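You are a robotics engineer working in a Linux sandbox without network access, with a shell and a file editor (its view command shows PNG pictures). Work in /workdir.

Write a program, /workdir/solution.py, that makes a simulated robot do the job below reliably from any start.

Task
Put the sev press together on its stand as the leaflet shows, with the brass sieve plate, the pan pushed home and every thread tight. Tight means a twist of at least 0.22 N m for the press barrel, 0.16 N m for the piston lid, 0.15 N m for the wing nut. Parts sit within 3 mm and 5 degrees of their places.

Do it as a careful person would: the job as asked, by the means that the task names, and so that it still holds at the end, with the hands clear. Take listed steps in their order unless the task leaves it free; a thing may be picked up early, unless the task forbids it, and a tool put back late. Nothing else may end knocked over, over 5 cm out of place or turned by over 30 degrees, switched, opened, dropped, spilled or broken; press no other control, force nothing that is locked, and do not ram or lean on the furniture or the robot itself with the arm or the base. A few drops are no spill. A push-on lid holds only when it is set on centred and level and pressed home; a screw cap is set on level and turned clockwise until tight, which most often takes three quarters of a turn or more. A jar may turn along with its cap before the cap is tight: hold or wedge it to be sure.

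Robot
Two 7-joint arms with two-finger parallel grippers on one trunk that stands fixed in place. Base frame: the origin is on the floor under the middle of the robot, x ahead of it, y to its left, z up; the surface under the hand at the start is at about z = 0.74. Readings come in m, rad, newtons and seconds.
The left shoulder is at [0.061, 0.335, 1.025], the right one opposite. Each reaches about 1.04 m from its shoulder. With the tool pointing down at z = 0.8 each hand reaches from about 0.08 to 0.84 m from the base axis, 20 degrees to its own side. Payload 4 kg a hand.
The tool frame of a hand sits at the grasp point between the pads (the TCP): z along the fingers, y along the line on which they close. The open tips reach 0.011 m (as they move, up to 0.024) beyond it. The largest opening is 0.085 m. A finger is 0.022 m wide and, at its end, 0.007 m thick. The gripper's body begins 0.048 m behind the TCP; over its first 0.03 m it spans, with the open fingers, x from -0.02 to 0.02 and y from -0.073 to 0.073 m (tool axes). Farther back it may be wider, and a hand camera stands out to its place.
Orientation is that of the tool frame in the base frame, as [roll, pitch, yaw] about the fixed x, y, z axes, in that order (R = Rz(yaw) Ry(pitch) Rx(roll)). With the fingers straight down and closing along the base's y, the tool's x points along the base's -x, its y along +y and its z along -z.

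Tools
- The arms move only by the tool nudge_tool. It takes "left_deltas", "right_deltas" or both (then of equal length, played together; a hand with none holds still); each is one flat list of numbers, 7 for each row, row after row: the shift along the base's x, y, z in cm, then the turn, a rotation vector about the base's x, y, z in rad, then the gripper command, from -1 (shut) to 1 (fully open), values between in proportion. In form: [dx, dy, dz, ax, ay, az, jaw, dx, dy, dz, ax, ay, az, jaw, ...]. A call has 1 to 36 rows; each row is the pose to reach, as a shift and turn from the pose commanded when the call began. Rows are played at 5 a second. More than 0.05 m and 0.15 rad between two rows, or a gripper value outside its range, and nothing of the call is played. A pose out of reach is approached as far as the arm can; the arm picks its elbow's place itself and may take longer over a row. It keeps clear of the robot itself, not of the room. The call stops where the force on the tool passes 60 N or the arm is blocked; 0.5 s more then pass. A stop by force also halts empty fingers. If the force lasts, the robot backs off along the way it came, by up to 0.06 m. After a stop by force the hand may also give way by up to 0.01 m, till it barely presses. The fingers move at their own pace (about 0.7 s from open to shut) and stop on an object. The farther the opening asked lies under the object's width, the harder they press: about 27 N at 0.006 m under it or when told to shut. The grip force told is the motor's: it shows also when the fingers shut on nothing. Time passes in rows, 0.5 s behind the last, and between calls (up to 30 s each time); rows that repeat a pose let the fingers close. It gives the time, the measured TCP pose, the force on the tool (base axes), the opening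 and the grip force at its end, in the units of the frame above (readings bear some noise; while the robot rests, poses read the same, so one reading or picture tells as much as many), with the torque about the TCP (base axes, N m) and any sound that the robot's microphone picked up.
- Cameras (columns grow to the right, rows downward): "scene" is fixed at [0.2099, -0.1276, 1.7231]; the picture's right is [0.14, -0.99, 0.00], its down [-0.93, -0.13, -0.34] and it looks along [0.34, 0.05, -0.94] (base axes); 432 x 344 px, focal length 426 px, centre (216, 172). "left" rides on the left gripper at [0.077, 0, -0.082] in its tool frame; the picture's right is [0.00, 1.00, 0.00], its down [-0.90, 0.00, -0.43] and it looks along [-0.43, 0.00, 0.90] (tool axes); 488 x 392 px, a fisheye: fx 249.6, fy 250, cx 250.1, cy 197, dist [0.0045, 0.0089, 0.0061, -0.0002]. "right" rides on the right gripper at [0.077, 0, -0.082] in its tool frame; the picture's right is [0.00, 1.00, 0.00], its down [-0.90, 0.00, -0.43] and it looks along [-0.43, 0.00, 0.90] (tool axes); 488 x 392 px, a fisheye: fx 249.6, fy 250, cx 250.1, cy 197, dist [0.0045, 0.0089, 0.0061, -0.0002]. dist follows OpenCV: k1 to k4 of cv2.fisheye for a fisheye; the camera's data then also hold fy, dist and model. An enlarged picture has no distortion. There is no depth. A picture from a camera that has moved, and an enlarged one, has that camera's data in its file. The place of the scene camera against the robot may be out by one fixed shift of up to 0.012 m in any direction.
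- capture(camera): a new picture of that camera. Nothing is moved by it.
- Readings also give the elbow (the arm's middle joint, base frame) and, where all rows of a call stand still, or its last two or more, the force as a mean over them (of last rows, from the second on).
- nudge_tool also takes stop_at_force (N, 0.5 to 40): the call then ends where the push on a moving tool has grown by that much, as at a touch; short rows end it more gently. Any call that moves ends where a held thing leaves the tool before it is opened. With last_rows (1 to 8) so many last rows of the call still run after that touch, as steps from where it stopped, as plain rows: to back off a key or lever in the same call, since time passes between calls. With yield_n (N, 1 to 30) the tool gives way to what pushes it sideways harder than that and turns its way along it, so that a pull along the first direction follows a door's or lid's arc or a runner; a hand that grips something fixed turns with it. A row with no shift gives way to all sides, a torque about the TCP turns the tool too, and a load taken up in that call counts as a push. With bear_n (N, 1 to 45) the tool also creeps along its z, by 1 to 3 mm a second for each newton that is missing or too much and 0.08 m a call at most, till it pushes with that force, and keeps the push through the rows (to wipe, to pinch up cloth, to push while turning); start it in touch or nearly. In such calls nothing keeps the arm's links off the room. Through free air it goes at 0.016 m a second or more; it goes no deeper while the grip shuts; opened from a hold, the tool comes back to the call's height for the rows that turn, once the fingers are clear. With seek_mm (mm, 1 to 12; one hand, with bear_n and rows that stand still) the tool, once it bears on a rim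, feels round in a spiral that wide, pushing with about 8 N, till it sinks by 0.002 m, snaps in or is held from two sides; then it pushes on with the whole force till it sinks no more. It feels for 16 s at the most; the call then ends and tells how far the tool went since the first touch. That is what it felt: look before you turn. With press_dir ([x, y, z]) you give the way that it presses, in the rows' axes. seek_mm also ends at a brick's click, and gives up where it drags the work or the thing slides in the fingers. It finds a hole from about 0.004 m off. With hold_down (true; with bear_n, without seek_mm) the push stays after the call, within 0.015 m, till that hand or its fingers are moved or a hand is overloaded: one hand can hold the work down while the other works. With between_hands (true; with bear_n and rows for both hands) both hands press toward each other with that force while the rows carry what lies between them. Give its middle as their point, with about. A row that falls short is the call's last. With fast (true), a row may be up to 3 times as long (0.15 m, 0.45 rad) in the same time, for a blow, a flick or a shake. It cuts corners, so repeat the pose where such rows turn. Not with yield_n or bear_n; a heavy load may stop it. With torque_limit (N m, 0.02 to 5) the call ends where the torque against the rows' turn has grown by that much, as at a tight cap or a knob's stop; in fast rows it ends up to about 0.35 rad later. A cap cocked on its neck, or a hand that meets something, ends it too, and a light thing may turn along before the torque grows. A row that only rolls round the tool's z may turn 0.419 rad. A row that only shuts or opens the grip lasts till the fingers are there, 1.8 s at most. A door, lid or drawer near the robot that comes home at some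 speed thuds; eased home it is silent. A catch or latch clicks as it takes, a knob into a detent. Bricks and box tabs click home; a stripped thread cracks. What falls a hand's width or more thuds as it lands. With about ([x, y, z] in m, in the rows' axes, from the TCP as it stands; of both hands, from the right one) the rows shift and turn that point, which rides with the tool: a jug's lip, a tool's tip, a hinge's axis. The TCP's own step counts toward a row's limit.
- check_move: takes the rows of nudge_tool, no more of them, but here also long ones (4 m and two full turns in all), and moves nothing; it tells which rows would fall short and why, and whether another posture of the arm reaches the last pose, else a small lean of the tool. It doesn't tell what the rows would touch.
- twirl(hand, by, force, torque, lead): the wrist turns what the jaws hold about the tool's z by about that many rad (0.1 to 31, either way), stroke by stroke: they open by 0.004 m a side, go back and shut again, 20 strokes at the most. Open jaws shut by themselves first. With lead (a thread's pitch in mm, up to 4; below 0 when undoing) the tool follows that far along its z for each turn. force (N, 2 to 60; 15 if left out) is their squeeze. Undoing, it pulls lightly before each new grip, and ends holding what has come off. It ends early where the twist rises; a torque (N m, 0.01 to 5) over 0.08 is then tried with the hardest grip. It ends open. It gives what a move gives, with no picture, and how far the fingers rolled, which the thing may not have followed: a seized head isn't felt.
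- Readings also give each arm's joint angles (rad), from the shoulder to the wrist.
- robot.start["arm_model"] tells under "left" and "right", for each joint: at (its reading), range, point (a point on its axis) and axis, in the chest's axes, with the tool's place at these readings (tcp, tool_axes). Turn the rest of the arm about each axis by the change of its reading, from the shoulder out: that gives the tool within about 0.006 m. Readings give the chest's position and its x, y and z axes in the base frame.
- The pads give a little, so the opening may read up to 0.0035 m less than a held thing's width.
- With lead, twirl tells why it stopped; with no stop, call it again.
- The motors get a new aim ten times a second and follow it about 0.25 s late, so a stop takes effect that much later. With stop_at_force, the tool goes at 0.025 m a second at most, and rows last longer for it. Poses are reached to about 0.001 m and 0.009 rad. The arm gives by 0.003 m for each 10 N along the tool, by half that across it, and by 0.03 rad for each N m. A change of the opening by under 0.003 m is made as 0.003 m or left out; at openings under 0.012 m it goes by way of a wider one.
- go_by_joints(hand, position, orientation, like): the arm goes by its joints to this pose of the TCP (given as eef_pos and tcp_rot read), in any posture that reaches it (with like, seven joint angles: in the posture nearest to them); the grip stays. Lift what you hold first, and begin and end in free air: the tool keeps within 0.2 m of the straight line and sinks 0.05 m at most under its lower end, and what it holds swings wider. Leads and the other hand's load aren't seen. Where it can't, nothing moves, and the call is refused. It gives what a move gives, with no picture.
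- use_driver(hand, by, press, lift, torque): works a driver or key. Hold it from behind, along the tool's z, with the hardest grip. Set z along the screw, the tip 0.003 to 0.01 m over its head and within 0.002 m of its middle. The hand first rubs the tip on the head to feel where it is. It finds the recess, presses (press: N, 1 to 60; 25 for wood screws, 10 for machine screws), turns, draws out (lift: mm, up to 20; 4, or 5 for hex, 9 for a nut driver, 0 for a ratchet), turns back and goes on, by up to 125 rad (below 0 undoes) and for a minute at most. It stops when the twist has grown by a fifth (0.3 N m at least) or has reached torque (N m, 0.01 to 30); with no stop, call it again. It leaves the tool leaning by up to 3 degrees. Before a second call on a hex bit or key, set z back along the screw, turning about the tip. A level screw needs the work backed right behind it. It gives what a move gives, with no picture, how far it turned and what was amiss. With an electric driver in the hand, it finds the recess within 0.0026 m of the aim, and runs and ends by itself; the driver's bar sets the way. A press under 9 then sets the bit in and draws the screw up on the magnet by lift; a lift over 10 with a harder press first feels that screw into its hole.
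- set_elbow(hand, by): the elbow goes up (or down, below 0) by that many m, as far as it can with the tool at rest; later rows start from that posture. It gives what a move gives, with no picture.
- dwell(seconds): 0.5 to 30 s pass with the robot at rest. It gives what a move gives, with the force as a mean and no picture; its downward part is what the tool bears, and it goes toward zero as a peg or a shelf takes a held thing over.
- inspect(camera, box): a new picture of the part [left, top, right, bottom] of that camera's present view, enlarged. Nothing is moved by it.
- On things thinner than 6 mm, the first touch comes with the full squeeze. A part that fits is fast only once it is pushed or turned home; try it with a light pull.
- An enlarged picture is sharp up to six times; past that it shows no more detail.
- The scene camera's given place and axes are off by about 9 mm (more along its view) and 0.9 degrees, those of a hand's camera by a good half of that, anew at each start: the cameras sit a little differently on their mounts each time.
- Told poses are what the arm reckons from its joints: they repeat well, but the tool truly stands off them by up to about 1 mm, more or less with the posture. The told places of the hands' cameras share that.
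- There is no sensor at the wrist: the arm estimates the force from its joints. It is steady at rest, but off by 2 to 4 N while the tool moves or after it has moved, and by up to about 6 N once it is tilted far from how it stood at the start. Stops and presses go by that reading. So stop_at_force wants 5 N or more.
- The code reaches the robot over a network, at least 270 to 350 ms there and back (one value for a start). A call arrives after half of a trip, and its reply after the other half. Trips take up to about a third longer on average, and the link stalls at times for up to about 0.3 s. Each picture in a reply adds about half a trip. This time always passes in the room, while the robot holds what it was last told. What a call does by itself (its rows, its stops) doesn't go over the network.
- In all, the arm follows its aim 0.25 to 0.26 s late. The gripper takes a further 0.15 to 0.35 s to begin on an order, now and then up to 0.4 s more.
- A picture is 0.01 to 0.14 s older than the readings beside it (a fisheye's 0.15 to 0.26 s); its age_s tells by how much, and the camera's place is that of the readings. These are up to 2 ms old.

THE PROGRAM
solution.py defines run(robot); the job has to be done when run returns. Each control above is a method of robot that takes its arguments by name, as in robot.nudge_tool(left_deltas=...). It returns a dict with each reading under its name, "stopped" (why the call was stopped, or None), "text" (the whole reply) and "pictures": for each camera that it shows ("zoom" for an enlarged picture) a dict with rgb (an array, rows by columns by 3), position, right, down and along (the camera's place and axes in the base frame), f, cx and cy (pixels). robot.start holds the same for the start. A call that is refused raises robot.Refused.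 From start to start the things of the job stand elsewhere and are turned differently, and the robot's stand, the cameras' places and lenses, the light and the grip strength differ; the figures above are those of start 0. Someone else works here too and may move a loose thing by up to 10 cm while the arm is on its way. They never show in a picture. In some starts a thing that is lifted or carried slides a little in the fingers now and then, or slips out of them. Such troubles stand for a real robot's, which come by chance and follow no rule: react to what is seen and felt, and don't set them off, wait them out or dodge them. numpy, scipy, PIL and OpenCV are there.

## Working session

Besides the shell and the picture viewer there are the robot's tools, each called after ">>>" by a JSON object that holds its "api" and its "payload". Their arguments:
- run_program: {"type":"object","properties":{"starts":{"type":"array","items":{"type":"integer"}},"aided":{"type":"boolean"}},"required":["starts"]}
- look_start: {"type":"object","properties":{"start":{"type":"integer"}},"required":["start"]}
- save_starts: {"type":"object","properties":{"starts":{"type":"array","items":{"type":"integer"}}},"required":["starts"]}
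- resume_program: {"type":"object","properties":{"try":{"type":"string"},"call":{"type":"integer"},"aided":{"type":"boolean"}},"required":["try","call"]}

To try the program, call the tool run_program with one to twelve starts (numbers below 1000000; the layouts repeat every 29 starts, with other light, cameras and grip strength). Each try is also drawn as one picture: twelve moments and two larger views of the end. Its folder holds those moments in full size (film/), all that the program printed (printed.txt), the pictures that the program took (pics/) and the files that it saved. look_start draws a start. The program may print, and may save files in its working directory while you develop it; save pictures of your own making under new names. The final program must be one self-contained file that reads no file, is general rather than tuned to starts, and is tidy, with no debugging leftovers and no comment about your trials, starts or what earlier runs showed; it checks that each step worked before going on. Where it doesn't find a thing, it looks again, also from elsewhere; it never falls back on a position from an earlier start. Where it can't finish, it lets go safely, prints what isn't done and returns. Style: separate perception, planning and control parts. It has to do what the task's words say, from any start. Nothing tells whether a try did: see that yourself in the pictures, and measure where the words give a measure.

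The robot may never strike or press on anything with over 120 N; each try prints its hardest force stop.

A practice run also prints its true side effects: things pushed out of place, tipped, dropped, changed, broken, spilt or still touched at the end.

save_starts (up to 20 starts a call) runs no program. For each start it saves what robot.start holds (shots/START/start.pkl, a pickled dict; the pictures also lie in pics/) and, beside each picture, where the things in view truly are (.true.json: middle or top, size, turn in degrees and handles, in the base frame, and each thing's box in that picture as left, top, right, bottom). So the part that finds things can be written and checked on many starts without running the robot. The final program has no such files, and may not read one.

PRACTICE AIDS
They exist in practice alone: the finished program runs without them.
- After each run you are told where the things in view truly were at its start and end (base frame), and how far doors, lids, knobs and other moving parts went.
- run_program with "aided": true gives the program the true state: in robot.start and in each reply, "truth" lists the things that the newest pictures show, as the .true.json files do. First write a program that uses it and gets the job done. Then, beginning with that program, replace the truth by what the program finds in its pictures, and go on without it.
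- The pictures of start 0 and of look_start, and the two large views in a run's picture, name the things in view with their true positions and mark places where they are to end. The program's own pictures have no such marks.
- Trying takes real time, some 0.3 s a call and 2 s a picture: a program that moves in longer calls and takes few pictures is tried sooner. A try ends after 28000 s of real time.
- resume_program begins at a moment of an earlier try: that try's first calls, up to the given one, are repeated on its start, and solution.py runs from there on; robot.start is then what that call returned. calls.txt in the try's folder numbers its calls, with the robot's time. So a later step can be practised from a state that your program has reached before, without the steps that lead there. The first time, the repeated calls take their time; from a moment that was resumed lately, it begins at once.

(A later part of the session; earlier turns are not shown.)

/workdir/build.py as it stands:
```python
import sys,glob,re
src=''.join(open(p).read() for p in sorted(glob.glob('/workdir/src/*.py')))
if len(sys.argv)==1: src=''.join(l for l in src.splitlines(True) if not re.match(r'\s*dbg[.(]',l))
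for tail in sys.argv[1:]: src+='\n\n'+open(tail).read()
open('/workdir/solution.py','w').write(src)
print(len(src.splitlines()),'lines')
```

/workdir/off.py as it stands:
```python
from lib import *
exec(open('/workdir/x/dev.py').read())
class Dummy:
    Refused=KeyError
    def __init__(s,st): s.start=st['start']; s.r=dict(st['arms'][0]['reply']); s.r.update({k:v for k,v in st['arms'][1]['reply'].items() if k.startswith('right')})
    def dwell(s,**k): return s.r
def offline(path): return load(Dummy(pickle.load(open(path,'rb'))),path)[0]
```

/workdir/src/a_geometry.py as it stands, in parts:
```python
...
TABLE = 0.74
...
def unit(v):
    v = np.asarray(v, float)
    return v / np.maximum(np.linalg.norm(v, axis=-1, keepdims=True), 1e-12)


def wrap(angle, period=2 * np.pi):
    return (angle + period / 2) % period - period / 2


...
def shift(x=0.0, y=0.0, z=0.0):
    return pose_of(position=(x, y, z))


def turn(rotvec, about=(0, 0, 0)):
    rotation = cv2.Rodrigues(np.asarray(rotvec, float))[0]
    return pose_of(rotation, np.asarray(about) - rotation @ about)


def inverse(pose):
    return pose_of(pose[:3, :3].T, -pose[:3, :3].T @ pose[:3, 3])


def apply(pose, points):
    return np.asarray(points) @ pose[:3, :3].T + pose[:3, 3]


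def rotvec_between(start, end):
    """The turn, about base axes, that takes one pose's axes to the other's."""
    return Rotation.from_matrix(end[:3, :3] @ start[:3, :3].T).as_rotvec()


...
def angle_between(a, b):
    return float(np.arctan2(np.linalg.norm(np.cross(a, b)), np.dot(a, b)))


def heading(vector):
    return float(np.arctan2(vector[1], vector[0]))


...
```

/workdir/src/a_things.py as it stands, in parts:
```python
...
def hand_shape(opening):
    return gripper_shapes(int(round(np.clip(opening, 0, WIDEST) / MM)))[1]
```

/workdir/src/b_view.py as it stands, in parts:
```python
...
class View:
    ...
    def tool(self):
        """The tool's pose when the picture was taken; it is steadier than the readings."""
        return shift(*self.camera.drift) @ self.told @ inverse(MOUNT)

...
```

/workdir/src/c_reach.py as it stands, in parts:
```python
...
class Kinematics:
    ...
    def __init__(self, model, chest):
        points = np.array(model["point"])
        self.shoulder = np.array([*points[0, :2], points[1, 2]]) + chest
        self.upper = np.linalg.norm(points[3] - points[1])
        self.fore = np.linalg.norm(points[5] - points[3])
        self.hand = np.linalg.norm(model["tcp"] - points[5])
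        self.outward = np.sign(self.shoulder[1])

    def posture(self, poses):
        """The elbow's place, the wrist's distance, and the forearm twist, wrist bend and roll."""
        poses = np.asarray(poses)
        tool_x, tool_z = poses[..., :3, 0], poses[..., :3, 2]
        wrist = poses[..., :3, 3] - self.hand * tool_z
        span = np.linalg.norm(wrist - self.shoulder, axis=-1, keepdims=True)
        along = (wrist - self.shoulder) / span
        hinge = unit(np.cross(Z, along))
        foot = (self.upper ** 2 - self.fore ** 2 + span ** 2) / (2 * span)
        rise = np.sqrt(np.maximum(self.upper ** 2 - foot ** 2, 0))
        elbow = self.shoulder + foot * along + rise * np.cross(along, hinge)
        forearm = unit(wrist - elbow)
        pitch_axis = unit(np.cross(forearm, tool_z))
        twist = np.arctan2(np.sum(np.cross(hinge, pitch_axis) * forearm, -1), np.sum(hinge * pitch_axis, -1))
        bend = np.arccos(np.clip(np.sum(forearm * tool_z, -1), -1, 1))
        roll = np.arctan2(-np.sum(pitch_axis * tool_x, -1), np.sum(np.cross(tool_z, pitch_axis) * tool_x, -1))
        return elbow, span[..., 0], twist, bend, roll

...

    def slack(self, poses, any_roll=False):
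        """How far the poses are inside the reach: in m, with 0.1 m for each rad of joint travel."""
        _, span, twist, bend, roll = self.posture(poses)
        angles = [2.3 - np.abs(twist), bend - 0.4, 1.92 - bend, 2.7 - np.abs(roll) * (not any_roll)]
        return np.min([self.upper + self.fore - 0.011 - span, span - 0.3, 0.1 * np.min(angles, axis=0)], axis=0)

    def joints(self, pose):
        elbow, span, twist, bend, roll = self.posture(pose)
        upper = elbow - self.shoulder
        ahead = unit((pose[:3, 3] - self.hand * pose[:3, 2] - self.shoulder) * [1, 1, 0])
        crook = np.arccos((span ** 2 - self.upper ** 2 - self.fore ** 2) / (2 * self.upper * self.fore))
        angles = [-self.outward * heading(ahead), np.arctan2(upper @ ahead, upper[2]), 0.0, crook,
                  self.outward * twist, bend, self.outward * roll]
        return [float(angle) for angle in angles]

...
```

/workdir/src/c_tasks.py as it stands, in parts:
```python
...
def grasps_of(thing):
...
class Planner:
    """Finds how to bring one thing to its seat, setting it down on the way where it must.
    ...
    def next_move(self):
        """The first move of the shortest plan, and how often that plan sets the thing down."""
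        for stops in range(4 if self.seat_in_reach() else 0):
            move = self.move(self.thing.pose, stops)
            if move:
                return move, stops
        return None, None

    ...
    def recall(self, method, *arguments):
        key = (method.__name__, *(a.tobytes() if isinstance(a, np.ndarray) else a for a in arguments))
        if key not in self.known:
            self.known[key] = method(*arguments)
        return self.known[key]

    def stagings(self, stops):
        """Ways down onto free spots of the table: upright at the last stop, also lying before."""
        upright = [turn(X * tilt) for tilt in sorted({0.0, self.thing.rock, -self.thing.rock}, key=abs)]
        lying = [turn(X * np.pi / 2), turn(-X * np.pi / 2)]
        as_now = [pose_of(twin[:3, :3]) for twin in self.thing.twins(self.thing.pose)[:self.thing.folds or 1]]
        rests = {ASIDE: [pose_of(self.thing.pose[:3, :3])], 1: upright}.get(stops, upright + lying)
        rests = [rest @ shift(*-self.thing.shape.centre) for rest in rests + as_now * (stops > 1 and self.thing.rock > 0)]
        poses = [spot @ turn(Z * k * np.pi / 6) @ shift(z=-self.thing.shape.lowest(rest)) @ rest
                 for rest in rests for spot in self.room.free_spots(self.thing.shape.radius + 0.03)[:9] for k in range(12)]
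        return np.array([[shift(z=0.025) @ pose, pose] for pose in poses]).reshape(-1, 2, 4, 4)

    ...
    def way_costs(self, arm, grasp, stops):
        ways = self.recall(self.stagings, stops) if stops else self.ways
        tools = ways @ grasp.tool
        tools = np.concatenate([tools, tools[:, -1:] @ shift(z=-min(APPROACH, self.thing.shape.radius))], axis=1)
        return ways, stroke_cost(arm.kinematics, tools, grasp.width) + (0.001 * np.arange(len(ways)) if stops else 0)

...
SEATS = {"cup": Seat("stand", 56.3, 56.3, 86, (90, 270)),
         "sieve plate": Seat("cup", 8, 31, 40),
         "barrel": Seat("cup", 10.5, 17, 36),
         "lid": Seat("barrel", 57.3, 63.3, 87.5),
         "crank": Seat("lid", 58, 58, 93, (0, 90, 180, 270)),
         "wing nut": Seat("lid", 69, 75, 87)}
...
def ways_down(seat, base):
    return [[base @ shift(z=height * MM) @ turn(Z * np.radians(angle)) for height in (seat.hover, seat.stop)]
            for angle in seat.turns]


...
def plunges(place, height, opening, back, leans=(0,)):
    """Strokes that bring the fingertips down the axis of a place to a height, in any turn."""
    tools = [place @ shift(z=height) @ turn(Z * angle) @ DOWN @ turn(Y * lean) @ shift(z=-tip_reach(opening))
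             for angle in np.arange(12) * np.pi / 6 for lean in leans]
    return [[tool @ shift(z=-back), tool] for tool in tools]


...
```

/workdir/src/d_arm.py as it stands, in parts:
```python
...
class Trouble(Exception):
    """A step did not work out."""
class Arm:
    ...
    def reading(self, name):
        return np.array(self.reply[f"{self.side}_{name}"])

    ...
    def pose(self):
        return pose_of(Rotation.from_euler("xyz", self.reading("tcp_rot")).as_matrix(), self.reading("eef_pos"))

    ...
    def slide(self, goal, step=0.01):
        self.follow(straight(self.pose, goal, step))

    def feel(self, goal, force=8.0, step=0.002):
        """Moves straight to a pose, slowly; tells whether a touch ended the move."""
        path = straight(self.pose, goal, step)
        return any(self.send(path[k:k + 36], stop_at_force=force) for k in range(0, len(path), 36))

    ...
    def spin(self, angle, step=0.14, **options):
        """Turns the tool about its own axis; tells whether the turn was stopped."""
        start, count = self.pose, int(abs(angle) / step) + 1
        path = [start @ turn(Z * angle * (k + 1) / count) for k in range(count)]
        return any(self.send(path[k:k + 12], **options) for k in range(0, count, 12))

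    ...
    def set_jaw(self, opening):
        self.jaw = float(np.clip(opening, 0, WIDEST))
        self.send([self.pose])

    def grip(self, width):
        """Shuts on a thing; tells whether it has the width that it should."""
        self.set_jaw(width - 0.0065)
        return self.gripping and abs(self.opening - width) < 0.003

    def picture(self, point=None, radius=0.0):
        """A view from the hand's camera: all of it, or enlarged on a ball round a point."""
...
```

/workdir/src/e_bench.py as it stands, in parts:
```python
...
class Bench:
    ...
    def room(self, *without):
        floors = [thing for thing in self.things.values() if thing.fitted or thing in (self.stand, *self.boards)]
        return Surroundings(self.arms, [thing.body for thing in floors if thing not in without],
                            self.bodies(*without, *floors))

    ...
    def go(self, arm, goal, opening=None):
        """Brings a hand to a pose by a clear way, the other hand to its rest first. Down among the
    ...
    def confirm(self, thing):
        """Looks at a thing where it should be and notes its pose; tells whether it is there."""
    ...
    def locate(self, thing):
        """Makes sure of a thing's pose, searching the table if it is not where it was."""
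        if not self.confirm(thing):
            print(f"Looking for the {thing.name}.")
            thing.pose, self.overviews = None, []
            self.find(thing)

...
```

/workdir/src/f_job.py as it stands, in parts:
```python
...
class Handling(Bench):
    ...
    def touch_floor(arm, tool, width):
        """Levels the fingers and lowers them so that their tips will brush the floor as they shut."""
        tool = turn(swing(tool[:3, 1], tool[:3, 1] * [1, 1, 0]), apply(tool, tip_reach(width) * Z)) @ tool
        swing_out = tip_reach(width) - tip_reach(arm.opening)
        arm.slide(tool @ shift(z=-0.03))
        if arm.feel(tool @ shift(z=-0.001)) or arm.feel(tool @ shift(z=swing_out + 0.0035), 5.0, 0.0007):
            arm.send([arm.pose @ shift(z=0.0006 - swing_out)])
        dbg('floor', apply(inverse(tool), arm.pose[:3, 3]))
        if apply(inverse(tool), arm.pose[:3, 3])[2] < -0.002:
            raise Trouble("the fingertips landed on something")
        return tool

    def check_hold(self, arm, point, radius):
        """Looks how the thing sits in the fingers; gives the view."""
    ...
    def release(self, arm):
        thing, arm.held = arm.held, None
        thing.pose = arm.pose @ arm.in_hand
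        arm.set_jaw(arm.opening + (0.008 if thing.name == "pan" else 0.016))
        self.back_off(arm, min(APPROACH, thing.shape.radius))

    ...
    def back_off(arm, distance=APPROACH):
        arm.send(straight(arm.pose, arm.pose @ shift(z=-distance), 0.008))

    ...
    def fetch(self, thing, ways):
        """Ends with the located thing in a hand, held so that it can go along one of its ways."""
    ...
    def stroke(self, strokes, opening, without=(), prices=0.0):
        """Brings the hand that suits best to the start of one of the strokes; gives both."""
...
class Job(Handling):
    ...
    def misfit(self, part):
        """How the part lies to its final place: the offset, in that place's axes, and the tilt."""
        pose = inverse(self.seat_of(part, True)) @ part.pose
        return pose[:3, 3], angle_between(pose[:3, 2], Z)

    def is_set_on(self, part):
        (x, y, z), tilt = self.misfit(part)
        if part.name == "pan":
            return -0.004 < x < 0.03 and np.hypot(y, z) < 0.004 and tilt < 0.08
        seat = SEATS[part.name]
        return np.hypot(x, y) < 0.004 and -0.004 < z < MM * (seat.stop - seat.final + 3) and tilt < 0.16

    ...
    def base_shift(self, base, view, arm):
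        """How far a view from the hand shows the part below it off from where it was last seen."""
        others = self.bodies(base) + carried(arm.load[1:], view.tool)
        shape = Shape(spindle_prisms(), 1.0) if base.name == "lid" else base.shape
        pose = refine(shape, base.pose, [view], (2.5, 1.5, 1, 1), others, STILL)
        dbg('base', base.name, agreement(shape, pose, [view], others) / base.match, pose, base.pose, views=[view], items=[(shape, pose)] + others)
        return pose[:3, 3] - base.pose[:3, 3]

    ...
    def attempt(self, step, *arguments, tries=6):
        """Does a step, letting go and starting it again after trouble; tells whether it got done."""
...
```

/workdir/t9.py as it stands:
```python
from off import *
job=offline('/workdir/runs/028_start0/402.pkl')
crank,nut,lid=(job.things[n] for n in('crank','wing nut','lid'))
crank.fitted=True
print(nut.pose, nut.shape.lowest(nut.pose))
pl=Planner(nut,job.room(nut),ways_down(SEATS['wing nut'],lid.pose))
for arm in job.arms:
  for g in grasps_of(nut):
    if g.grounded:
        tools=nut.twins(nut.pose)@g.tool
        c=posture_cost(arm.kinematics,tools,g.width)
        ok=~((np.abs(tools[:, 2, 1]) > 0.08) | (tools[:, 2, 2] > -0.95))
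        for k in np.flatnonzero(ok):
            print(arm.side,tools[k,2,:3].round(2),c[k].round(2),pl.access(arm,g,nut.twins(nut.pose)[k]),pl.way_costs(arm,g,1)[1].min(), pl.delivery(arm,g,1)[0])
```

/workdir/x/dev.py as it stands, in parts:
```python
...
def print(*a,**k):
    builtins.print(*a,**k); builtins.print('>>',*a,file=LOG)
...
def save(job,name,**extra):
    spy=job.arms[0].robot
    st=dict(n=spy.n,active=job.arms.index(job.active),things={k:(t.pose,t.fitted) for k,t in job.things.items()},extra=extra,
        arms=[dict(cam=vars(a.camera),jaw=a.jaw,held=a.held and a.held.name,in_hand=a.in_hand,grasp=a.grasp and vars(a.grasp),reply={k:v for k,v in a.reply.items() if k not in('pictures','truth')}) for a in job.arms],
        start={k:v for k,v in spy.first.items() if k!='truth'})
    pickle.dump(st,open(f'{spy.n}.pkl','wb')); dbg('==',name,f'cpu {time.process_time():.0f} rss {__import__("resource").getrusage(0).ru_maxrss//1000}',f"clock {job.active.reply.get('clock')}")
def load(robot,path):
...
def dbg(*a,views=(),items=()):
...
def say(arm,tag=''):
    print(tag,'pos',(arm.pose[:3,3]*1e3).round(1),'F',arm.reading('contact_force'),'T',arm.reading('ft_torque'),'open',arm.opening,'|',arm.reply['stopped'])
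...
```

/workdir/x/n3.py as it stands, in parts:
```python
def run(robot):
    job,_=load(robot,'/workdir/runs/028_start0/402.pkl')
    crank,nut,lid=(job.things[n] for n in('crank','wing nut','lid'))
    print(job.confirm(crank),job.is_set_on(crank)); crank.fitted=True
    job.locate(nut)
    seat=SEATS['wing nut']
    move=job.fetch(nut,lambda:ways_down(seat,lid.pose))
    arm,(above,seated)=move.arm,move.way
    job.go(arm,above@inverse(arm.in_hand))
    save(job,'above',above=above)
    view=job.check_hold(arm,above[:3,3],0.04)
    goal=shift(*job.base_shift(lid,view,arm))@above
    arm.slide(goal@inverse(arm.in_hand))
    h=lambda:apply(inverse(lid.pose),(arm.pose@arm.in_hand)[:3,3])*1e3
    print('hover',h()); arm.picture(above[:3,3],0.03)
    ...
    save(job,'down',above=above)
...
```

```bash
cd /workdir && cat >> t9.py <<'E'
arm=job.arms[1]
for g in grasps_of(nut):
    if g.grounded and abs(g.tool[0,1])>.999:
        ways=pl.stagings(1); tools=ways[:,-1]@g.tool
        sl=arm.kinematics.slack(tools); low=(tools[...,2,:3]@hand_shape(g.width).corners.T).min(axis=-1)+tools[...,2,3]-TABLE
        for lean in np.unique(tools[:,2,2].round(2)):
            m=tools[:,2,2].round(2)==lean
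            print(g.tool[:3,2].round(2),g.tool[:3,0].round(2),'lean',np.degrees(np.arccos(-lean)).round(),'slack',sl[m].max().round(3),'low',(low[m].max()*1e3).round(1),'tcp',(tools[m][0,2,3]-TABLE).round(4))
E
python t9.py | tail -24
```

```text
[ 0.    0.98 -0.17] [-0.   -0.17 -0.98] lean 55.0 slack 0.074 low -6.2 tcp 0.0267
[ 0.    0.98 -0.17] [-0.   -0.17 -0.98] lean 80.0 slack 0.06 low -69.1 tcp 0.018
[ 0.    0.98 -0.17] [-0.   -0.17 -0.98] lean 106.0 slack 0.024 low -123.8 tcp 0.0122
[ 0.    0.98 -0.17] [-0.    0.17  0.98] lean 55.0 slack 0.037 low 5.6 tcp 0.0267
[ 0.    0.98 -0.17] [-0.    0.17  0.98] lean 80.0 slack 0.016 low -27.2 tcp 0.018
[ 0.    0.98 -0.17] [-0.    0.17  0.98] lean 106.0 slack 0.013 low -123.8 tcp 0.0122
[ 0.  1. -0.] [-0. -0. -1.] lean 65.0 slack 0.075 low -27.8 tcp 0.0242
[ 0.  1. -0.] [-0. -0. -1.] lean 90.0 slack 0.05 low -91.1 tcp 0.015
[ 0.  1. -0.] [-0. -0. -1.] lean 115.0 slack 0.004 low -177.3 tcp 0.0094
[ 0.  1. -0.] [-0.  0.  1.] lean 65.0 slack 0.031 low 5.0 tcp 0.0242
[ 0.  1. -0.] [-0.  0.  1.] lean 90.0 slack 0.029 low -45.0 tcp 0.015
[ 0.  1. -0.] [-0.  0.  1.] lean 115.0 slack 0.004 low -177.3 tcp 0.0094
[ 0. -1. -0.] [-0. -0.  1.] lean 65.0 slack 0.031 low 5.0 tcp 0.0242
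[ 0. -1. -0.] [-0. -0.  1.] lean 90.0 slack 0.029 low -45.0 tcp 0.015
[ 0. -1. -0.] [-0. -0.  1.] lean 115.0 slack 0.004 low -177.3 tcp 0.0094
[ 0. -1. -0.] [-0.  0. -1.] lean 65.0 slack 0.075 low -27.8 tcp 0.0242
[ 0. -1. -0.] [-0.  0. -1.] lean 90.0 slack 0.05 low -91.1 tcp 0.015
[ 0. -1. -0.] [-0.  0. -1.] lean 115.0 slack 0.004 low -177.3 tcp 0.0094
[ 0.   -0.98 -0.17] [-0.   -0.17  0.98] lean 55.0 slack 0.037 low 5.6 tcp 0.0267
[ 0.   -0.98 -0.17] [-0.   -0.17  0.98] lean 80.0 slack 0.016 low -27.2 tcp 0.018
[ 0.   -0.98 -0.17] [-0.   -0.17  0.98] lean 106.0 slack 0.013 low -123.8 tcp 0.0122
[ 0.   -0.98 -0.17] [-0.    0.17 -0.98] lean 55.0 slack 0.074 low -6.2 tcp 0.0267
[ 0.   -0.98 -0.17] [-0.    0.17 -0.98] lean 80.0 slack 0.06 low -69.1 tcp 0.018
[ 0.   -0.98 -0.17] [-0.    0.17 -0.98] lean 106.0 slack 0.024 low -123.8 tcp 0.0122
```

```bash
cd /workdir && cat > ed.py <<'E'
def sub(f,a,b,n=1):
    f='/workdir/src/'+f if '/' not in f else f
    s=open(f).read(); assert s.count(a)>=1,(f,a); assert n==0 or s.count(a)==n,(f,a,s.count(a)); open(f,'w').write(s.replace(a,b))
def between(f,a,b,new):
    f='/workdir/src/'+f if '/' not in f else f
    s=open(f).read(); i=s.index(a); j=s.index(b,i) if b else len(s); open(f,'w').write(s[:i]+new+s[j:])
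E
python - <<'E'
from ed import *
sub('c_tasks.py','''    def stagings(self, stops):
        """Ways down onto free spots of the table: upright at the last stop, also lying before."""
        upright = [turn(X * tilt) for tilt in sorted({0.0, self.thing.rock, -self.thing.rock}, key=abs)]
''','''    def stagings(self, stops, bearing):
        """Ways down onto free spots of the table: upright at the last stop, also lying before. A thing
        that rights itself may be let go tipped about the pinch, which runs along the bearing."""
        tilts = sorted({0.0, self.thing.rock, -self.thing.rock}, key=abs)
        upright = [turn(X * tilt) @ turn(-Z * bearing) for tilt in tilts]
''')
sub('c_tasks.py','''        ways = self.recall(self.stagings, stops) if stops else self.ways
''','''        bearing = round(wrap(heading(grasp.tool[:, 1]), np.pi), 2) if self.thing.rock and stops > 0 else 0
        ways = self.recall(self.stagings, stops, bearing) if stops else self.ways
''')
E
python - <<'E'
from off import *
job=offline('/workdir/runs/028_start0/402.pkl')
crank,nut,lid=(job.things[n] for n in('crank','wing nut','lid'))
crank.fitted=True
pl=Planner(nut,job.room(nut),ways_down(SEATS['wing nut'],lid.pose))
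t=time.time();m,s=pl.next_move(); print(s,m.arm.side,m.cost,(m.way[-1]@m.grasp.tool).round(2),time.time()-t)
E
python build.py x/dev.py x/n3.py
```

```text
2 right 2.7231979488844837 [[ 0.61  0.79  0.02  0.4 ]
 [ 0.79 -0.61 -0.02  0.08]
 [-0.01  0.03 -1.    0.76]
 [ 0.    0.    0.    1.  ]] 7.009272575378418
2269 lines
```

>>> {"api": "resume_program", "payload": {"try": "028_start0", "call": 402, "aided": true}}

```text
start 0: the program crashed; ended at 1410 s after 48 calls; force stops 0; side effects: press nut is still touched; picture: runs/030_start0/film.png
truly, at the start (base frame, m): press stand middle [0.583, -0.035, 0.777], turned -85.0 degrees; catch pan middle [0.666, 0.234, 0.771], turned -95.0 degrees; lugged cup middle [0.514, 0.175, 0.762], turned -169.0 degrees; brass sieve plate middle [0.603, 0.124, 0.759], turned -95.0 degrees; crank middle [0.507, -0.415, 0.759], turned -22.0 degrees; press barrel middle [0.593, -0.174, 0.775], turned 136.0 degrees; piston lid middle [0.672, -0.327, 0.779], turned -161.0 degrees; wing nut middle [0.605, -0.317, 0.757], turned -98.0 degrees; barrel board middle [0.602, -0.274, 0.748], turned -87.0 degrees; cup and plate board middle [0.619, 0.183, 0.749], turned -95.0 degrees; steel slot plate middle [0.678, 0.118, 0.759], turned -95.0 degrees
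truly, at the end (base frame, m): press stand middle [0.583, -0.035, 0.777], turned -85.0 degrees; catch pan middle [0.6, -0.034, 0.769], turned -85.0 degrees; lugged cup middle [0.61, -0.032, 0.808], turned -85.0 degrees; crank middle [0.639, -0.019, 0.939], turned 22.0 degrees; press barrel middle [0.61, -0.032, 0.844], turned 174.0 degrees; piston lid middle [0.61, -0.032, 0.904], turned -157.0 degrees; wing nut middle [0.399, -0.15, 0.841], turned 130.0 degrees; barrel board middle [0.602, -0.274, 0.748], turned -87.0 degrees; steel slot plate middle [0.678, 0.118, 0.759], turned -95.0 degrees; cup and plate board middle [0.619, 0.183, 0.749], turned -95.0 degrees
True True
Traceback (most recent call last):
  File "solution.py", line 2255, in run
    move=job.fetch(nut,lambda:ways_down(seat,lid.pose))
  File "solution.py", line 1912, in fetch
    self.set_down(move.arm, move.way)
    ~~~~~~~~~~~~~^^^^^^^^^^^^^^^^^^^^
  File "solution.py", line 1876, in set_down
    self.go(arm, way[0] @ inverse(arm.in_hand))
    ~~~~~~~^^^^^^^^^^^^^^^^^^^^^^^^^^^^^^^^^^^^
  File "solution.py", line 1648, in go
    arm.follow(path[:swift])
    ~~~~~~~~~~^^^^^^^^^^^^^^
  File "solution.py", line 1530, in follow
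    raise Trouble(f"the {self.side} arm fell short")
<run_path>.Trouble: the left arm fell short
```

```bash
cd /workdir && cat runs/030_start0/log.txt; tail -8 runs/030_start0/calls.txt; ls runs/030_start0/film
```

```text
407 examine crank 0.43 at[639 -19 940] tilt5 yaw23 err[0 0 1] T5,22 d[ 0.7  2.8 -1.8] 6.8deg
>> True True
411 examine wing nut 0.59 at[ 605 -315  757] tilt90 yaw-98 err[0 0 0] T90,-98 d[ 0.   0.2 -0.4] 0.8deg
411 plan wing nut 2 right c2.6 lean 1>1 w35 o57
417 hover wing nut 1.30 at[ 606 -315  758] tilt90 yaw-98 err[1 0 1] T90,-98 d[ 0.2 -0.5 -0.1] 0.1deg
420 floor [ 0.2 -0.4  5.2]
421 grip 35.3mm 35.4mm [-1.  -0.2 10.2]
425 in hand wing nut 1.22 at[400  80 772] tilt91 yaw-38 err[0 0 0] T90,-38 d[ 0.1 -0.1 -0.7] 1.0deg
426 set down [-0.2 -0.4 -0.6]
432 examine wing nut 0.53 at[399  80 748] tilt90 yaw-37 err[0 0 1] T90,-38 d[-0.6 -0.1  0.5] 1.4deg
432 plan wing nut 1 left c2.1 lean 2>64 w35 o57
441 hover wing nut 1.33 at[399  80 748] tilt90 yaw143 err[0 0 1] T90,-38 d[ 0.1  0.1 -0.1] 0.4deg
445 floor [-0.1  0.1  1. ]
446 grip 35.6mm 35.4mm [-0.3  0.2  3.3]
443 1390.9 s nudge_tool
444 1394.5 s nudge_tool
445 1395.6 s nudge_tool
446 1397.6 s nudge_tool
447 1399.8 s nudge_tool
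448 1405.3 s nudge_tool
449 1407.0 s set_elbow
450 1409.8 s nudge_tool
00_1289s.png
01_1289s.png
02_1289s.png
03_1358s.png
04_1358s.png
05_1358s.png
06_1358s.png
07_1358s.png
08_1358s.png
09_1410s.png
10_1410s.png
11_1410s.png
```

View /workdir/runs/030_start0/film.png

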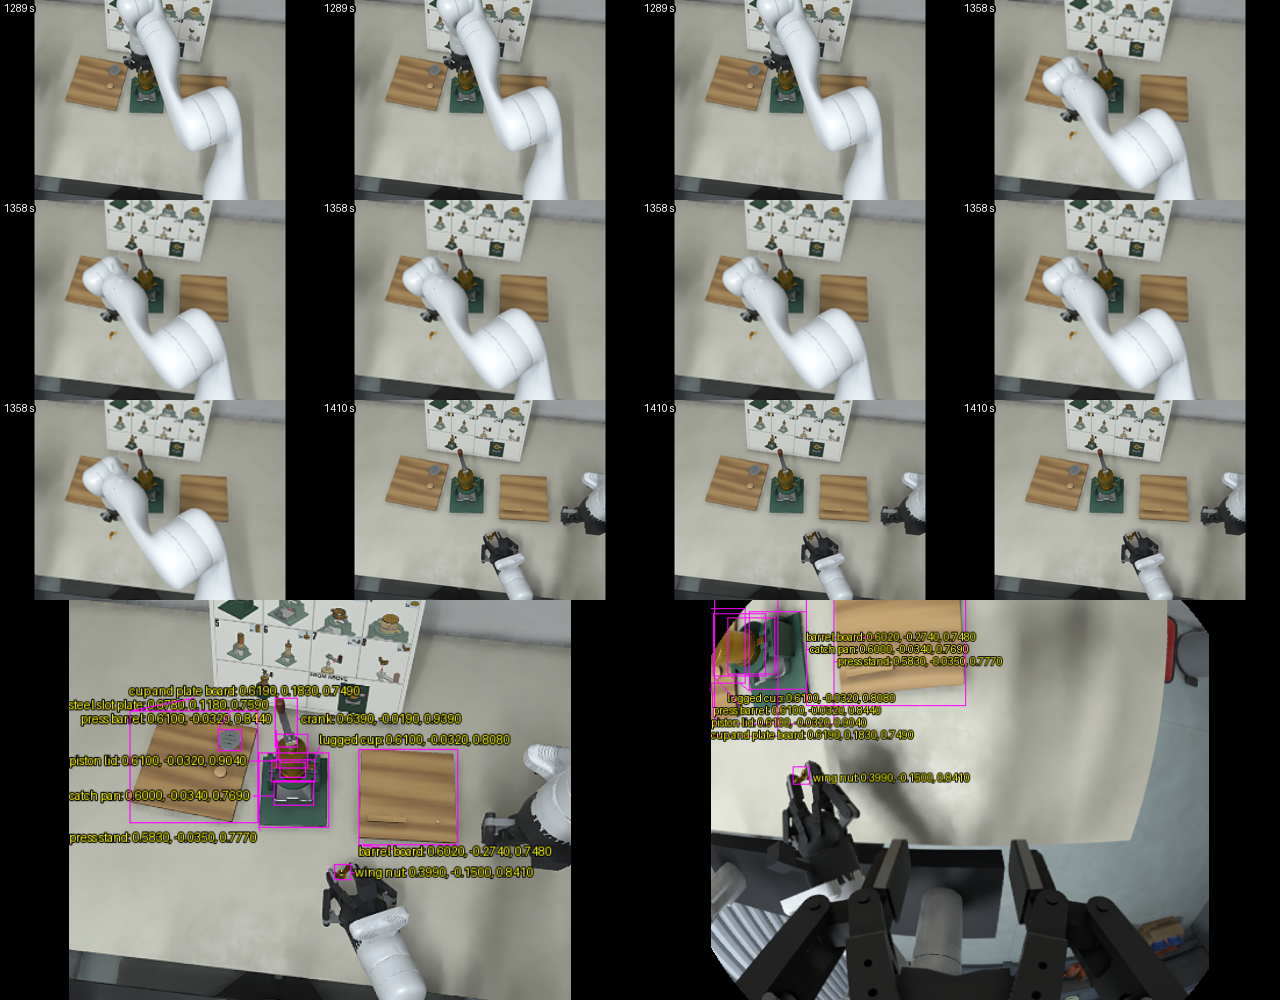

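```bash
cd /workdir && cat > x/n4.py <<'E'
def run(robot):
    r=robot.dwell(seconds=.5); print(r['text'])
    print(robot.check_move(left_deltas=[0,0,-2,0,0,0,-.3,0,0,-4,0,0,0,-.3,0,0,-6,0,0,0,-.3,0,-3,-6,0,0,0,-.3])['text'])
E
python build.py x/dev.py x/n4.py
```

```text
2251 lines
```

>>> {"api": "resume_program", "payload": {"try": "030_start0", "call": 450}}

```text
start 0: the program ran to its end; ended at 1412 s after 2 calls; force stops 0; side effects: press nut is still touched; picture: runs/031_start0/film.png
truly, at the start (base frame, m): press stand middle [0.583, -0.035, 0.777], turned -85.0 degrees; catch pan middle [0.666, 0.234, 0.771], turned -95.0 degrees; lugged cup middle [0.514, 0.175, 0.762], turned -169.0 degrees; brass sieve plate middle [0.603, 0.124, 0.759], turned -95.0 degrees; crank middle [0.507, -0.415, 0.759], turned -22.0 degrees; press barrel middle [0.593, -0.174, 0.775], turned 136.0 degrees; piston lid middle [0.672, -0.327, 0.779], turned -161.0 degrees; wing nut middle [0.605, -0.317, 0.757], turned -98.0 degrees; barrel board middle [0.602, -0.274, 0.748], turned -87.0 degrees; cup and plate board middle [0.619, 0.183, 0.749], turned -95.0 degrees; steel slot plate middle [0.678, 0.118, 0.759], turned -95.0 degrees
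truly, at the end (base frame, m): press stand middle [0.583, -0.035, 0.777], turned -85.0 degrees; catch pan middle [0.6, -0.034, 0.769], turned -85.0 degrees; lugged cup middle [0.61, -0.032, 0.808], turned -85.0 degrees; crank middle [0.639, -0.019, 0.939], turned 22.0 degrees; press barrel middle [0.61, -0.032, 0.844], turned 174.0 degrees; piston lid middle [0.61, -0.032, 0.904], turned -157.0 degrees; wing nut middle [0.399, -0.15, 0.841], turned 130.0 degrees; barrel board middle [0.602, -0.274, 0.748], turned -87.0 degrees; steel slot plate middle [0.678, 0.118, 0.759], turned -95.0 degrees; cup and plate board middle [0.619, 0.183, 0.749], turned -95.0 degrees
clock: 1411.3
left_eef_pos: [0.3892, -0.1553, 0.8542]
left_tcp_rot: [-2.945, -1.056, 0.258]
left_contact_force: [2.6, 1.2, 1.3]
left_mean force: [2.53, 1.25, 1.2]
left_ft_torque: [-0.66, 0.4, -0.13]
left_opening: 0.0353
left_grasp_force: 20.8
left_joint angles: [1.67, 1.168, 0.541, 1.171, 0.546, 1.265, -1.998]
left_elbow: [0.0279, -0.0569, 1.1869]
right_eef_pos: [0.4201, -0.3793, 1.0601]
right_tcp_rot: [-3.135, -0.005, 0.002]
right_contact_force: [0.8, 1.1, -0.1]
right_mean force: [0.79, 1.03, -0.13]
right_ft_torque: [-0.12, 0.06, -0.2]
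right_opening: 0.0518
right_grasp_force: 0.0
right_joint angles: [0.056, 0.131, 0.234, 1.676, -0.04, 1.335, 0.187]
right_elbow: [0.1158, -0.332, 1.442]
chest position: [-0.0, -0.0, 1.0246]
chest axes: [[1.0, 0.0, 0.0], [0.0, 1.0, 0.0], [0.0, 0.0, 1.0]]
left hand would fall short: row 4 (row 4: the arm would meet the other arm; short by 0.021 m and 0.0 rad; no clear posture reaches the last pose from here; it does with the tool turned by [-0.122, -0.035, -0.227] rad about the base axes)
```

```bash
cd /workdir && python - <<'E'
from ed import *
sub('c_reach.py','''        self.outward = np.sign(self.shoulder[1])

''','''        self.outward = np.sign(self.shoulder[1])
        self.barred = []

    def wrist(self, poses):
        return poses[..., :3, 3] - self.hand * poses[..., :3, 2]

''')
sub('c_reach.py','''        wrist = poses[..., :3, 3] - self.hand * tool_z
''','''        wrist = self.wrist(poses)
''')
between('c_reach.py','    def slack(self','    def joints','''    def slack(self, poses, any_roll=False):
        """How far the poses are inside the reach: in m, with 0.1 m for each rad of joint travel. The
        wrist keeps off the trunk, and off the places where the arm has fallen short."""
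        _, span, twist, bend, roll = self.posture(poses)
        wrist = self.wrist(np.asarray(poses))
        angles = [2.3 - np.abs(twist), bend - 0.4, 1.92 - bend, 2.7 - np.abs(roll) * (not any_roll)]
        return np.min([self.upper + self.fore - 0.011 - span, span - 0.3, 0.1 * np.min(angles, axis=0),
                       wrist[..., 0] - 0.26 + np.maximum(self.outward * wrist[..., 1] - 0.1, 0),
                       *(np.linalg.norm(wrist - place, axis=-1) - 0.03 for place in self.barred)], axis=0)

''')
sub('c_reach.py','ahead = unit((pose[:3, 3] - self.hand * pose[:3, 2] - self.shoulder) * [1, 1, 0])','ahead = unit((self.wrist(pose) - self.shoulder) * [1, 1, 0])')
sub('d_arm.py','''                raise Trouble(f"the {self.side} arm fell short")
''','''                dbg('short', goal[:3, 3], self.pose[:3, 3], rotvec_between(goal, self.pose), self.reading('joint angles'), self.reading('contact_force'), self.reply['text'][-200:])
                if np.linalg.norm(self.reading("contact_force")) < 10:
                    self.kinematics.barred.append(self.kinematics.wrist(goal))
                raise Trouble(f"the {self.side} arm fell short")
''')
sub('f_job.py','swing_out + 0.0035','swing_out + 0.007')
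E
python build.py x/dev.py x/n3.py
```

```text
2280 lines
```

>>> {"api": "resume_program", "payload": {"try": "028_start0", "call": 402, "aided": true}}

```text
start 0: the program crashed; ended at 1396 s after 47 calls; force stops 0; side effects: none; picture: runs/032_start0/film.png
truly, at the start (base frame, m): press stand middle [0.583, -0.035, 0.777], turned -85.0 degrees; catch pan middle [0.666, 0.234, 0.771], turned -95.0 degrees; lugged cup middle [0.514, 0.175, 0.762], turned -169.0 degrees; brass sieve plate middle [0.603, 0.124, 0.759], turned -95.0 degrees; crank middle [0.507, -0.415, 0.759], turned -22.0 degrees; press barrel middle [0.593, -0.174, 0.775], turned 136.0 degrees; piston lid middle [0.672, -0.327, 0.779], turned -161.0 degrees; wing nut middle [0.605, -0.317, 0.757], turned -98.0 degrees; barrel board middle [0.602, -0.274, 0.748], turned -87.0 degrees; cup and plate board middle [0.619, 0.183, 0.749], turned -95.0 degrees; steel slot plate middle [0.678, 0.118, 0.759], turned -95.0 degrees
truly, at the end (base frame, m): press stand middle [0.583, -0.035, 0.777], turned -85.0 degrees; catch pan middle [0.6, -0.034, 0.769], turned -85.0 degrees; lugged cup middle [0.61, -0.032, 0.808], turned -85.0 degrees; crank middle [0.639, -0.019, 0.939], turned 22.0 degrees; press barrel middle [0.61, -0.032, 0.844], turned 174.0 degrees; piston lid middle [0.61, -0.032, 0.904], turned -157.0 degrees; wing nut middle [0.45, 0.072, 0.747], turned -94.0 degrees; cup and plate board middle [0.619, 0.183, 0.749], turned -95.0 degrees; steel slot plate middle [0.678, 0.118, 0.759], turned -95.0 degrees; barrel board middle [0.602, -0.274, 0.748], turned -87.0 degrees
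True True
Traceback (most recent call last):
  File "solution.py", line 2266, in run
    move=job.fetch(nut,lambda:ways_down(seat,lid.pose))
  File "solution.py", line 1923, in fetch
    self.set_down(move.arm, move.way)
    ~~~~~~~~~~~~~^^^^^^^^^^^^^^^^^^^^
  File "solution.py", line 1887, in set_down
    self.go(arm, way[0] @ inverse(arm.in_hand))
    ~~~~~~~^^^^^^^^^^^^^^^^^^^^^^^^^^^^^^^^^^^^
  File "solution.py", line 1659, in go
    arm.follow(path[:swift])
    ~~~~~~~~~~^^^^^^^^^^^^^^
  File "solution.py", line 1535, in follow
    raise Trouble(f"the {self.side} arm was stopped: {stopped}")
<run_path>.Trouble: the left arm was stopped: stopped in row 4 (left hand): the held thing left the tool; the commanded pose is now the measured one
```

```bash
cd /workdir && cat runs/032_start0/log.txt; tail -8 runs/032_start0/calls.txt
```

```text
407 examine crank 0.43 at[639 -19 940] tilt5 yaw23 err[0 0 1] T5,22 d[ 0.8  2.6 -2.1] 6.9deg
>> True True
411 examine wing nut 0.58 at[ 605 -315  757] tilt90 yaw-98 err[0 0 0] T90,-98 d[-0.1  0.2 -0.3] 0.6deg
411 plan wing nut 2 right c2.7 lean 2>2 w35 o57
417 hover wing nut 1.29 at[ 606 -315  758] tilt90 yaw-98 err[1 0 1] T90,-98 d[ 0.4 -0.4 -0.1] 0.1deg
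421 floor [-0.4 -0.2  2.6]
422 grip 35.3mm 35.4mm [-0.2  1.   2.9]
426 in hand wing nut 1.08 at[399  81 772] tilt90 yaw-34 err[-1  0  0] T89,-32 d[-0.3  0.4 -0.8] 3.1deg
427 set down [-0.7 -0.3  0.8]
433 examine wing nut 0.46 at[400  79 747] tilt87 yaw-36 err[-1 -1  0] T90,-37 d[ 0.9 -0.3 -1.2] 2.9deg
433 plan wing nut 1 left c2.1 lean 4>64 w35 o57
442 hover wing nut 1.26 at[400  80 748] tilt87 yaw143 err[-1  0  1] T90,-37 d[-0.1  0.4 -0.1] 0.1deg
446 floor [ 0.3 -0.2  1.5]
447 grip 35.3mm 35.4mm [1.8 2.6 3.9]
442 1380.6 s inspect
443 1382.1 s nudge_tool
444 1386.1 s nudge_tool
445 1389.7 s nudge_tool
446 1390.9 s nudge_tool
447 1392.4 s nudge_tool
448 1394.4 s nudge_tool
449 1396.2 s nudge_tool
```

```bash
cd /workdir && cat > x/n3.py <<'E'
def run(robot):
    job,_=load(robot,'/workdir/runs/028_start0/402.pkl')
    crank,nut,lid=(job.things[n] for n in('crank','wing nut','lid'))
    print(job.confirm(crank),job.is_set_on(crank)); crank.fitted=True
    def step():
        job.locate(nut)
        seat=SEATS['wing nut']
        move=job.fetch(nut,lambda:ways_down(seat,lid.pose))
        arm,(above,seated)=move.arm,move.way
        job.go(arm,above@inverse(arm.in_hand))
        save(job,'above',above=above)
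        view=job.check_hold(arm,above[:3,3],0.04)
        goal=shift(*job.base_shift(lid,view,arm))@above
        arm.slide(goal@inverse(arm.in_hand))
        h=lambda:apply(inverse(lid.pose),(arm.pose@arm.in_hand)[:3,3])*1e3
        print('hover',h()); arm.picture(above[:3,3],0.03)
        arm.feel(shift(z=-0.02)@arm.pose,6.0,0.0007); print('down',h()); say(arm)
        v=job.check_hold(arm,above[:3,3]-0.01*Z,0.03); print('down',h())
        save(job,'down',above=above)
        job.release(arm)
        job.confirm(nut); print(apply(inverse(lid.pose),nut.pose[:3,3])*1e3, np.degrees(angle_between(nut.pose[:3,2],Z)))
        save(job,'on')
    job.attempt(step,tries=4)
E
python build.py x/dev.py x/n3.py
```

```text
2282 lines
```

>>> {"api": "resume_program", "payload": {"try": "028_start0", "call": 402, "aided": true}}

```text
start 0: the program ran to its end; ended at 1664 s after 155 calls; force stops 0; side effects: none; picture: runs/033_start0/film.png
truly, at the start (base frame, m): press stand middle [0.583, -0.035, 0.777], turned -85.0 degrees; catch pan middle [0.666, 0.234, 0.771], turned -95.0 degrees; lugged cup middle [0.514, 0.175, 0.762], turned -169.0 degrees; brass sieve plate middle [0.603, 0.124, 0.759], turned -95.0 degrees; crank middle [0.507, -0.415, 0.759], turned -22.0 degrees; press barrel middle [0.593, -0.174, 0.775], turned 136.0 degrees; piston lid middle [0.672, -0.327, 0.779], turned -161.0 degrees; wing nut middle [0.605, -0.317, 0.757], turned -98.0 degrees; barrel board middle [0.602, -0.274, 0.748], turned -87.0 degrees; cup and plate board middle [0.619, 0.183, 0.749], turned -95.0 degrees; steel slot plate middle [0.678, 0.118, 0.759], turned -95.0 degrees
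truly, at the end (base frame, m): press stand middle [0.583, -0.035, 0.777], turned -85.0 degrees; catch pan middle [0.6, -0.034, 0.769], turned -85.0 degrees; lugged cup middle [0.61, -0.032, 0.808], turned -85.0 degrees; crank middle [0.639, -0.019, 0.939], turned 23.0 degrees; press barrel middle [0.61, -0.032, 0.844], turned 174.0 degrees; piston lid middle [0.61, -0.032, 0.904], turned -157.0 degrees; wing nut middle [0.61, -0.032, 0.95], turned 120.0 degrees; press leaflet middle [0.873, -0.041, 0.873], turned -92.0 degrees; barrel board middle [0.602, -0.274, 0.748], turned -87.0 degrees; steel slot plate middle [0.678, 0.118, 0.759], turned -95.0 degrees; cup and plate board middle [0.619, 0.183, 0.749], turned -95.0 degrees
True True
Trouble: the wing nut has slipped out.
Looking for the wing nut.
Putting the wing nut aside.
hover [-0.0928 -0.2571 86.8223]
down [-0.4937 -0.3743 74.1207]
 pos [611.  -32.  965.7] F [0.5 0.1 0.3] T [ 0.09  0.04 -0.05] open 0.0356 | stopped in row 26 (right hand): the force on the tool changed by as much as was asked; the commanded pose now lies on the row's line, as far along as the tool got
down [-0.1706 -0.2804 73.8011]
[-0.1777 -0.919  75.6484] 0.025221805231866828
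```

```bash
cd /workdir; cat runs/033_start0/log.txt
```

```text
407 examine crank 0.43 at[639 -19 940] tilt6 yaw23 err[0 0 1] T5,22 d[ 0.7  2.6 -2.3] 6.9deg
>> True True
411 examine wing nut 0.59 at[ 605 -315  757] tilt90 yaw-98 err[0 0 0] T90,-98 d[ 0.  -0.2 -0.6] 0.7deg
411 plan wing nut 2 right c2.6 lean 1>1 w35 o57
417 hover wing nut 1.32 at[ 606 -315  758] tilt90 yaw-98 err[1 0 1] T90,-98 d[ 0.3 -0.1 -0.1] 0.1deg
421 floor [ 0.7 -0.2  2.1]
422 grip 35.3mm 35.4mm [0.  2.  1.6]
426 in hand wing nut 1.22 at[400  79 772] tilt90 yaw-39 err[ 0  0 -1] T89,-40 d[ 0.2 -0.5 -0.5] 1.3deg
427 set down [ 0.   0.5 -0.2]
433 examine wing nut 0.55 at[400  80 748] tilt90 yaw-38 err[0 0 1] T90,-39 d[ 0.  -0.4  0.5] 0.3deg
433 plan wing nut 1 left c2.2 lean 2>64 w35 o57
442 hover wing nut 1.32 at[400  80 748] tilt90 yaw142 err[0 0 1] T90,-39 d[-0.1 -0.  -0.1] 0.4deg
446 floor [ 0.1 -0.   1.9]
447 grip 35.3mm 35.4mm [ 0.9 -0.2  2.5]
>> Trouble: the wing nut has slipped out.
452 == trouble cpu 18 rss 232 clock 1408.0
455 examine wing nut 0.22 at[ 381 -250  790] tilt160 yaw112 err[-8 41 43] T90,-7 d[-18.4 -10.2  31.9] 174.3deg
>> Looking for the wing nut.
471 examine wing nut 30.0mm at[611 -18 750] tilt0 yaw77 err[222 273   3] T90,-7
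473 examine wing nut 30.0mm at[615 -34 763] tilt90 yaw90 err[226 257  16] T90,-7
477 examine wing nut 0.53 at[ 390 -291  747] tilt90 yaw-7 err[1 0 0] T90,-7
477 plan wing nut
481 examine wing nut 0.53 at[ 389 -291  747] tilt90 yaw-7 err[0 0 0] T90,-7 d[-0.3  0.2 -0.5] 0.9deg
>> Putting the wing nut aside.
491 hover wing nut 1.18 at[ 390 -291  748] tilt90 yaw-7 err[1 0 1] T90,-7 d[0.4 0.4 0. ] 0.1deg
493 grip 11.9mm 12.3mm [ 0.5 -1.1  3.2]
499 set down [ 0.1 -0.2 -0.2]
505 examine wing nut 0.55 at[400   0 748] tilt90 yaw139 err[-1  1  1] T90,139 d[ 0.2 -0.1  0.1] 3.7deg
509 examine wing nut 0.54 at[401   0 747] tilt90 yaw139 err[0 1 0] T90,139 d[ 0.3 -0.1 -0.6] 0.4deg
509 plan wing nut 1 right c1.8 lean 1>64 w35 o57
516 hover wing nut 1.35 at[401  -1 748] tilt90 yaw-41 err[0 0 1] T90,139 d[ 0.1 -0.4 -0.1] 0.1deg
520 floor [0.4 0.  1.8]
521 grip 35.6mm 35.4mm [ 0.3 -0.6  2.3]
527 in hand wing nut 1.26 at[400 160 777] tilt25 yaw15 err[0 0 0] T26,-165 d[-0.2 -0.3 -0.5] 1.1deg
528 set down [ 0.1 -0.1 -0.3]
529 MOVED wing nut [ 3. -6. -3.] yaw -164.00 -165.00 tilt 26 0
534 examine wing nut 0.53 at[403 153 751] tilt0 yaw15 err[ 0 -1  1] T0,-165 d[ 1.  -3.1  0.1] 0.8deg
534 plan wing nut 0 right c0.2 lean 0>0 w36 o58
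542 hover wing nut 1.25 at[403 153 750] tilt0 yaw-165 err[ 0 -1  0] T0,-165 d[ 0.   0.1 -0.1] 0.0deg
544 grip 35.6mm 35.6mm [ 0.4 -0.1  0.3]
546 == above cpu 50 rss 318 clock 1646.2
547 in hand wing nut 1.27 at[609 -34 959] tilt0 yaw121 err[-1 -1 -2] T1,121 d[-0.5 -0.  -1.1] 0.1deg
547 base lid 1.04 at[610 -33 904] tilt0 yaw-164 err[ 0 -1  0] T0,-157 d[-0.1  0.1 -0. ] 0.0deg
>> hover [-0.0928 -0.2571 86.8223]
>> down [-0.4937 -0.3743 74.1207]
>>  pos [611.  -32.  965.7] F [0.5 0.1 0.3] T [ 0.09  0.04 -0.05] open 0.0356 | stopped in row 26 (right hand): the force on the tool changed by as much as was asked; the commanded pose now lies on the row's line, as far along as the tool got
551 in hand wing nut 1.42 at[610 -33 948] tilt0 yaw121 err[-1 -1 -2] T1,120 d[-0.3 -0.2 -0.3] 0.1deg
>> down [-0.1706 -0.2804 73.8011]
551 == down cpu 51 rss 318 clock 1654.6
557 examine wing nut 0.41 at[610 -32 950] tilt0 yaw121 err[0 0 0] T0,120 d[-0.1  0.6  1.8] 0.4deg
>> [-0.1777 -0.919  75.6484] 0.025221805231866828
557 == on cpu 51 rss 318 clock 1662.8
```

```bash
cd /workdir && cat > x/n5.py <<'E'
def run(robot):
    job,_=load(robot,'/workdir/runs/033_start0/557.pkl')
    crank,nut,lid=(job.things[n] for n in('crank','wing nut','lid'))
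    spy=dbg.spy
    width, wide = 0.0356, 0.052
    arm, (_, down) = job.stroke([plunges(nut.pose, 0.0065, width, 0.02)[k] for k in (0,3,6,9)][1::2], wide)
    print(arm.side, apply(inverse(nut.pose),down[:3,3]), (inverse(nut.pose)@down)[:3,1])
    arm.feel(down)
    roll=lambda:float(arm.kinematics.roll(arm.pose))
    def tr():
        t=spy.truth; return f"nut {t['wing nut']['centre']} {t['wing nut']['yaw']:.0f} t{t['wing nut']['tilt']} crank {t['crank']['centre'][2]} t{t['crank']['tilt']} y{t['crank']['yaw']:.0f} lid y{t['piston lid']['yaw']:.0f}"
    total=0
    for k in range(24):
        if roll()>1.5: arm.spin(-np.pi,0.3)
        ok=arm.grip(width); t0=arm.twist; line=f'{k} grip {ok} {arm.opening} t0 {t0:.2f} fz {arm.reading("contact_force")[2]}:'
        a=1.72-roll(); st=False
        n=int(a/1.1)+1
        for j in range(n):
            r0=roll(); st=arm.spin(a/n,0.07,torque_limit=0.15); total+=roll()-r0
            line+=f' {arm.twist:.2f}/{arm.reading("contact_force")[2]}'
            if st: break
        print(line,f'total {total/2/np.pi:.2f}',tr(),st and arm.reply['stopped'])
        if st: break
        arm.set_jaw(wide)
        arm.slide(arm.pose@shift(z=0.0005))
    save(job,'snug')
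    for k in range(30):
        arm.spin(0.04); print(f'{roll():.3f} tw {arm.twist:.2f} open {arm.opening} F {arm.reading("contact_force")}',tr(),[v for kk,v in arm.reply.items() if 'sound' in kk or 'heard' in kk],arm.reply['stopped'])
        if arm.twist>1.2: break
    arm.set_jaw(wide); job.back_off(arm); job.confirm(nut); job.confirm(crank); print(job.misfit(nut),job.misfit(crank))
E
python build.py x/dev.py x/n5.py
```

```text
2289 lines
```

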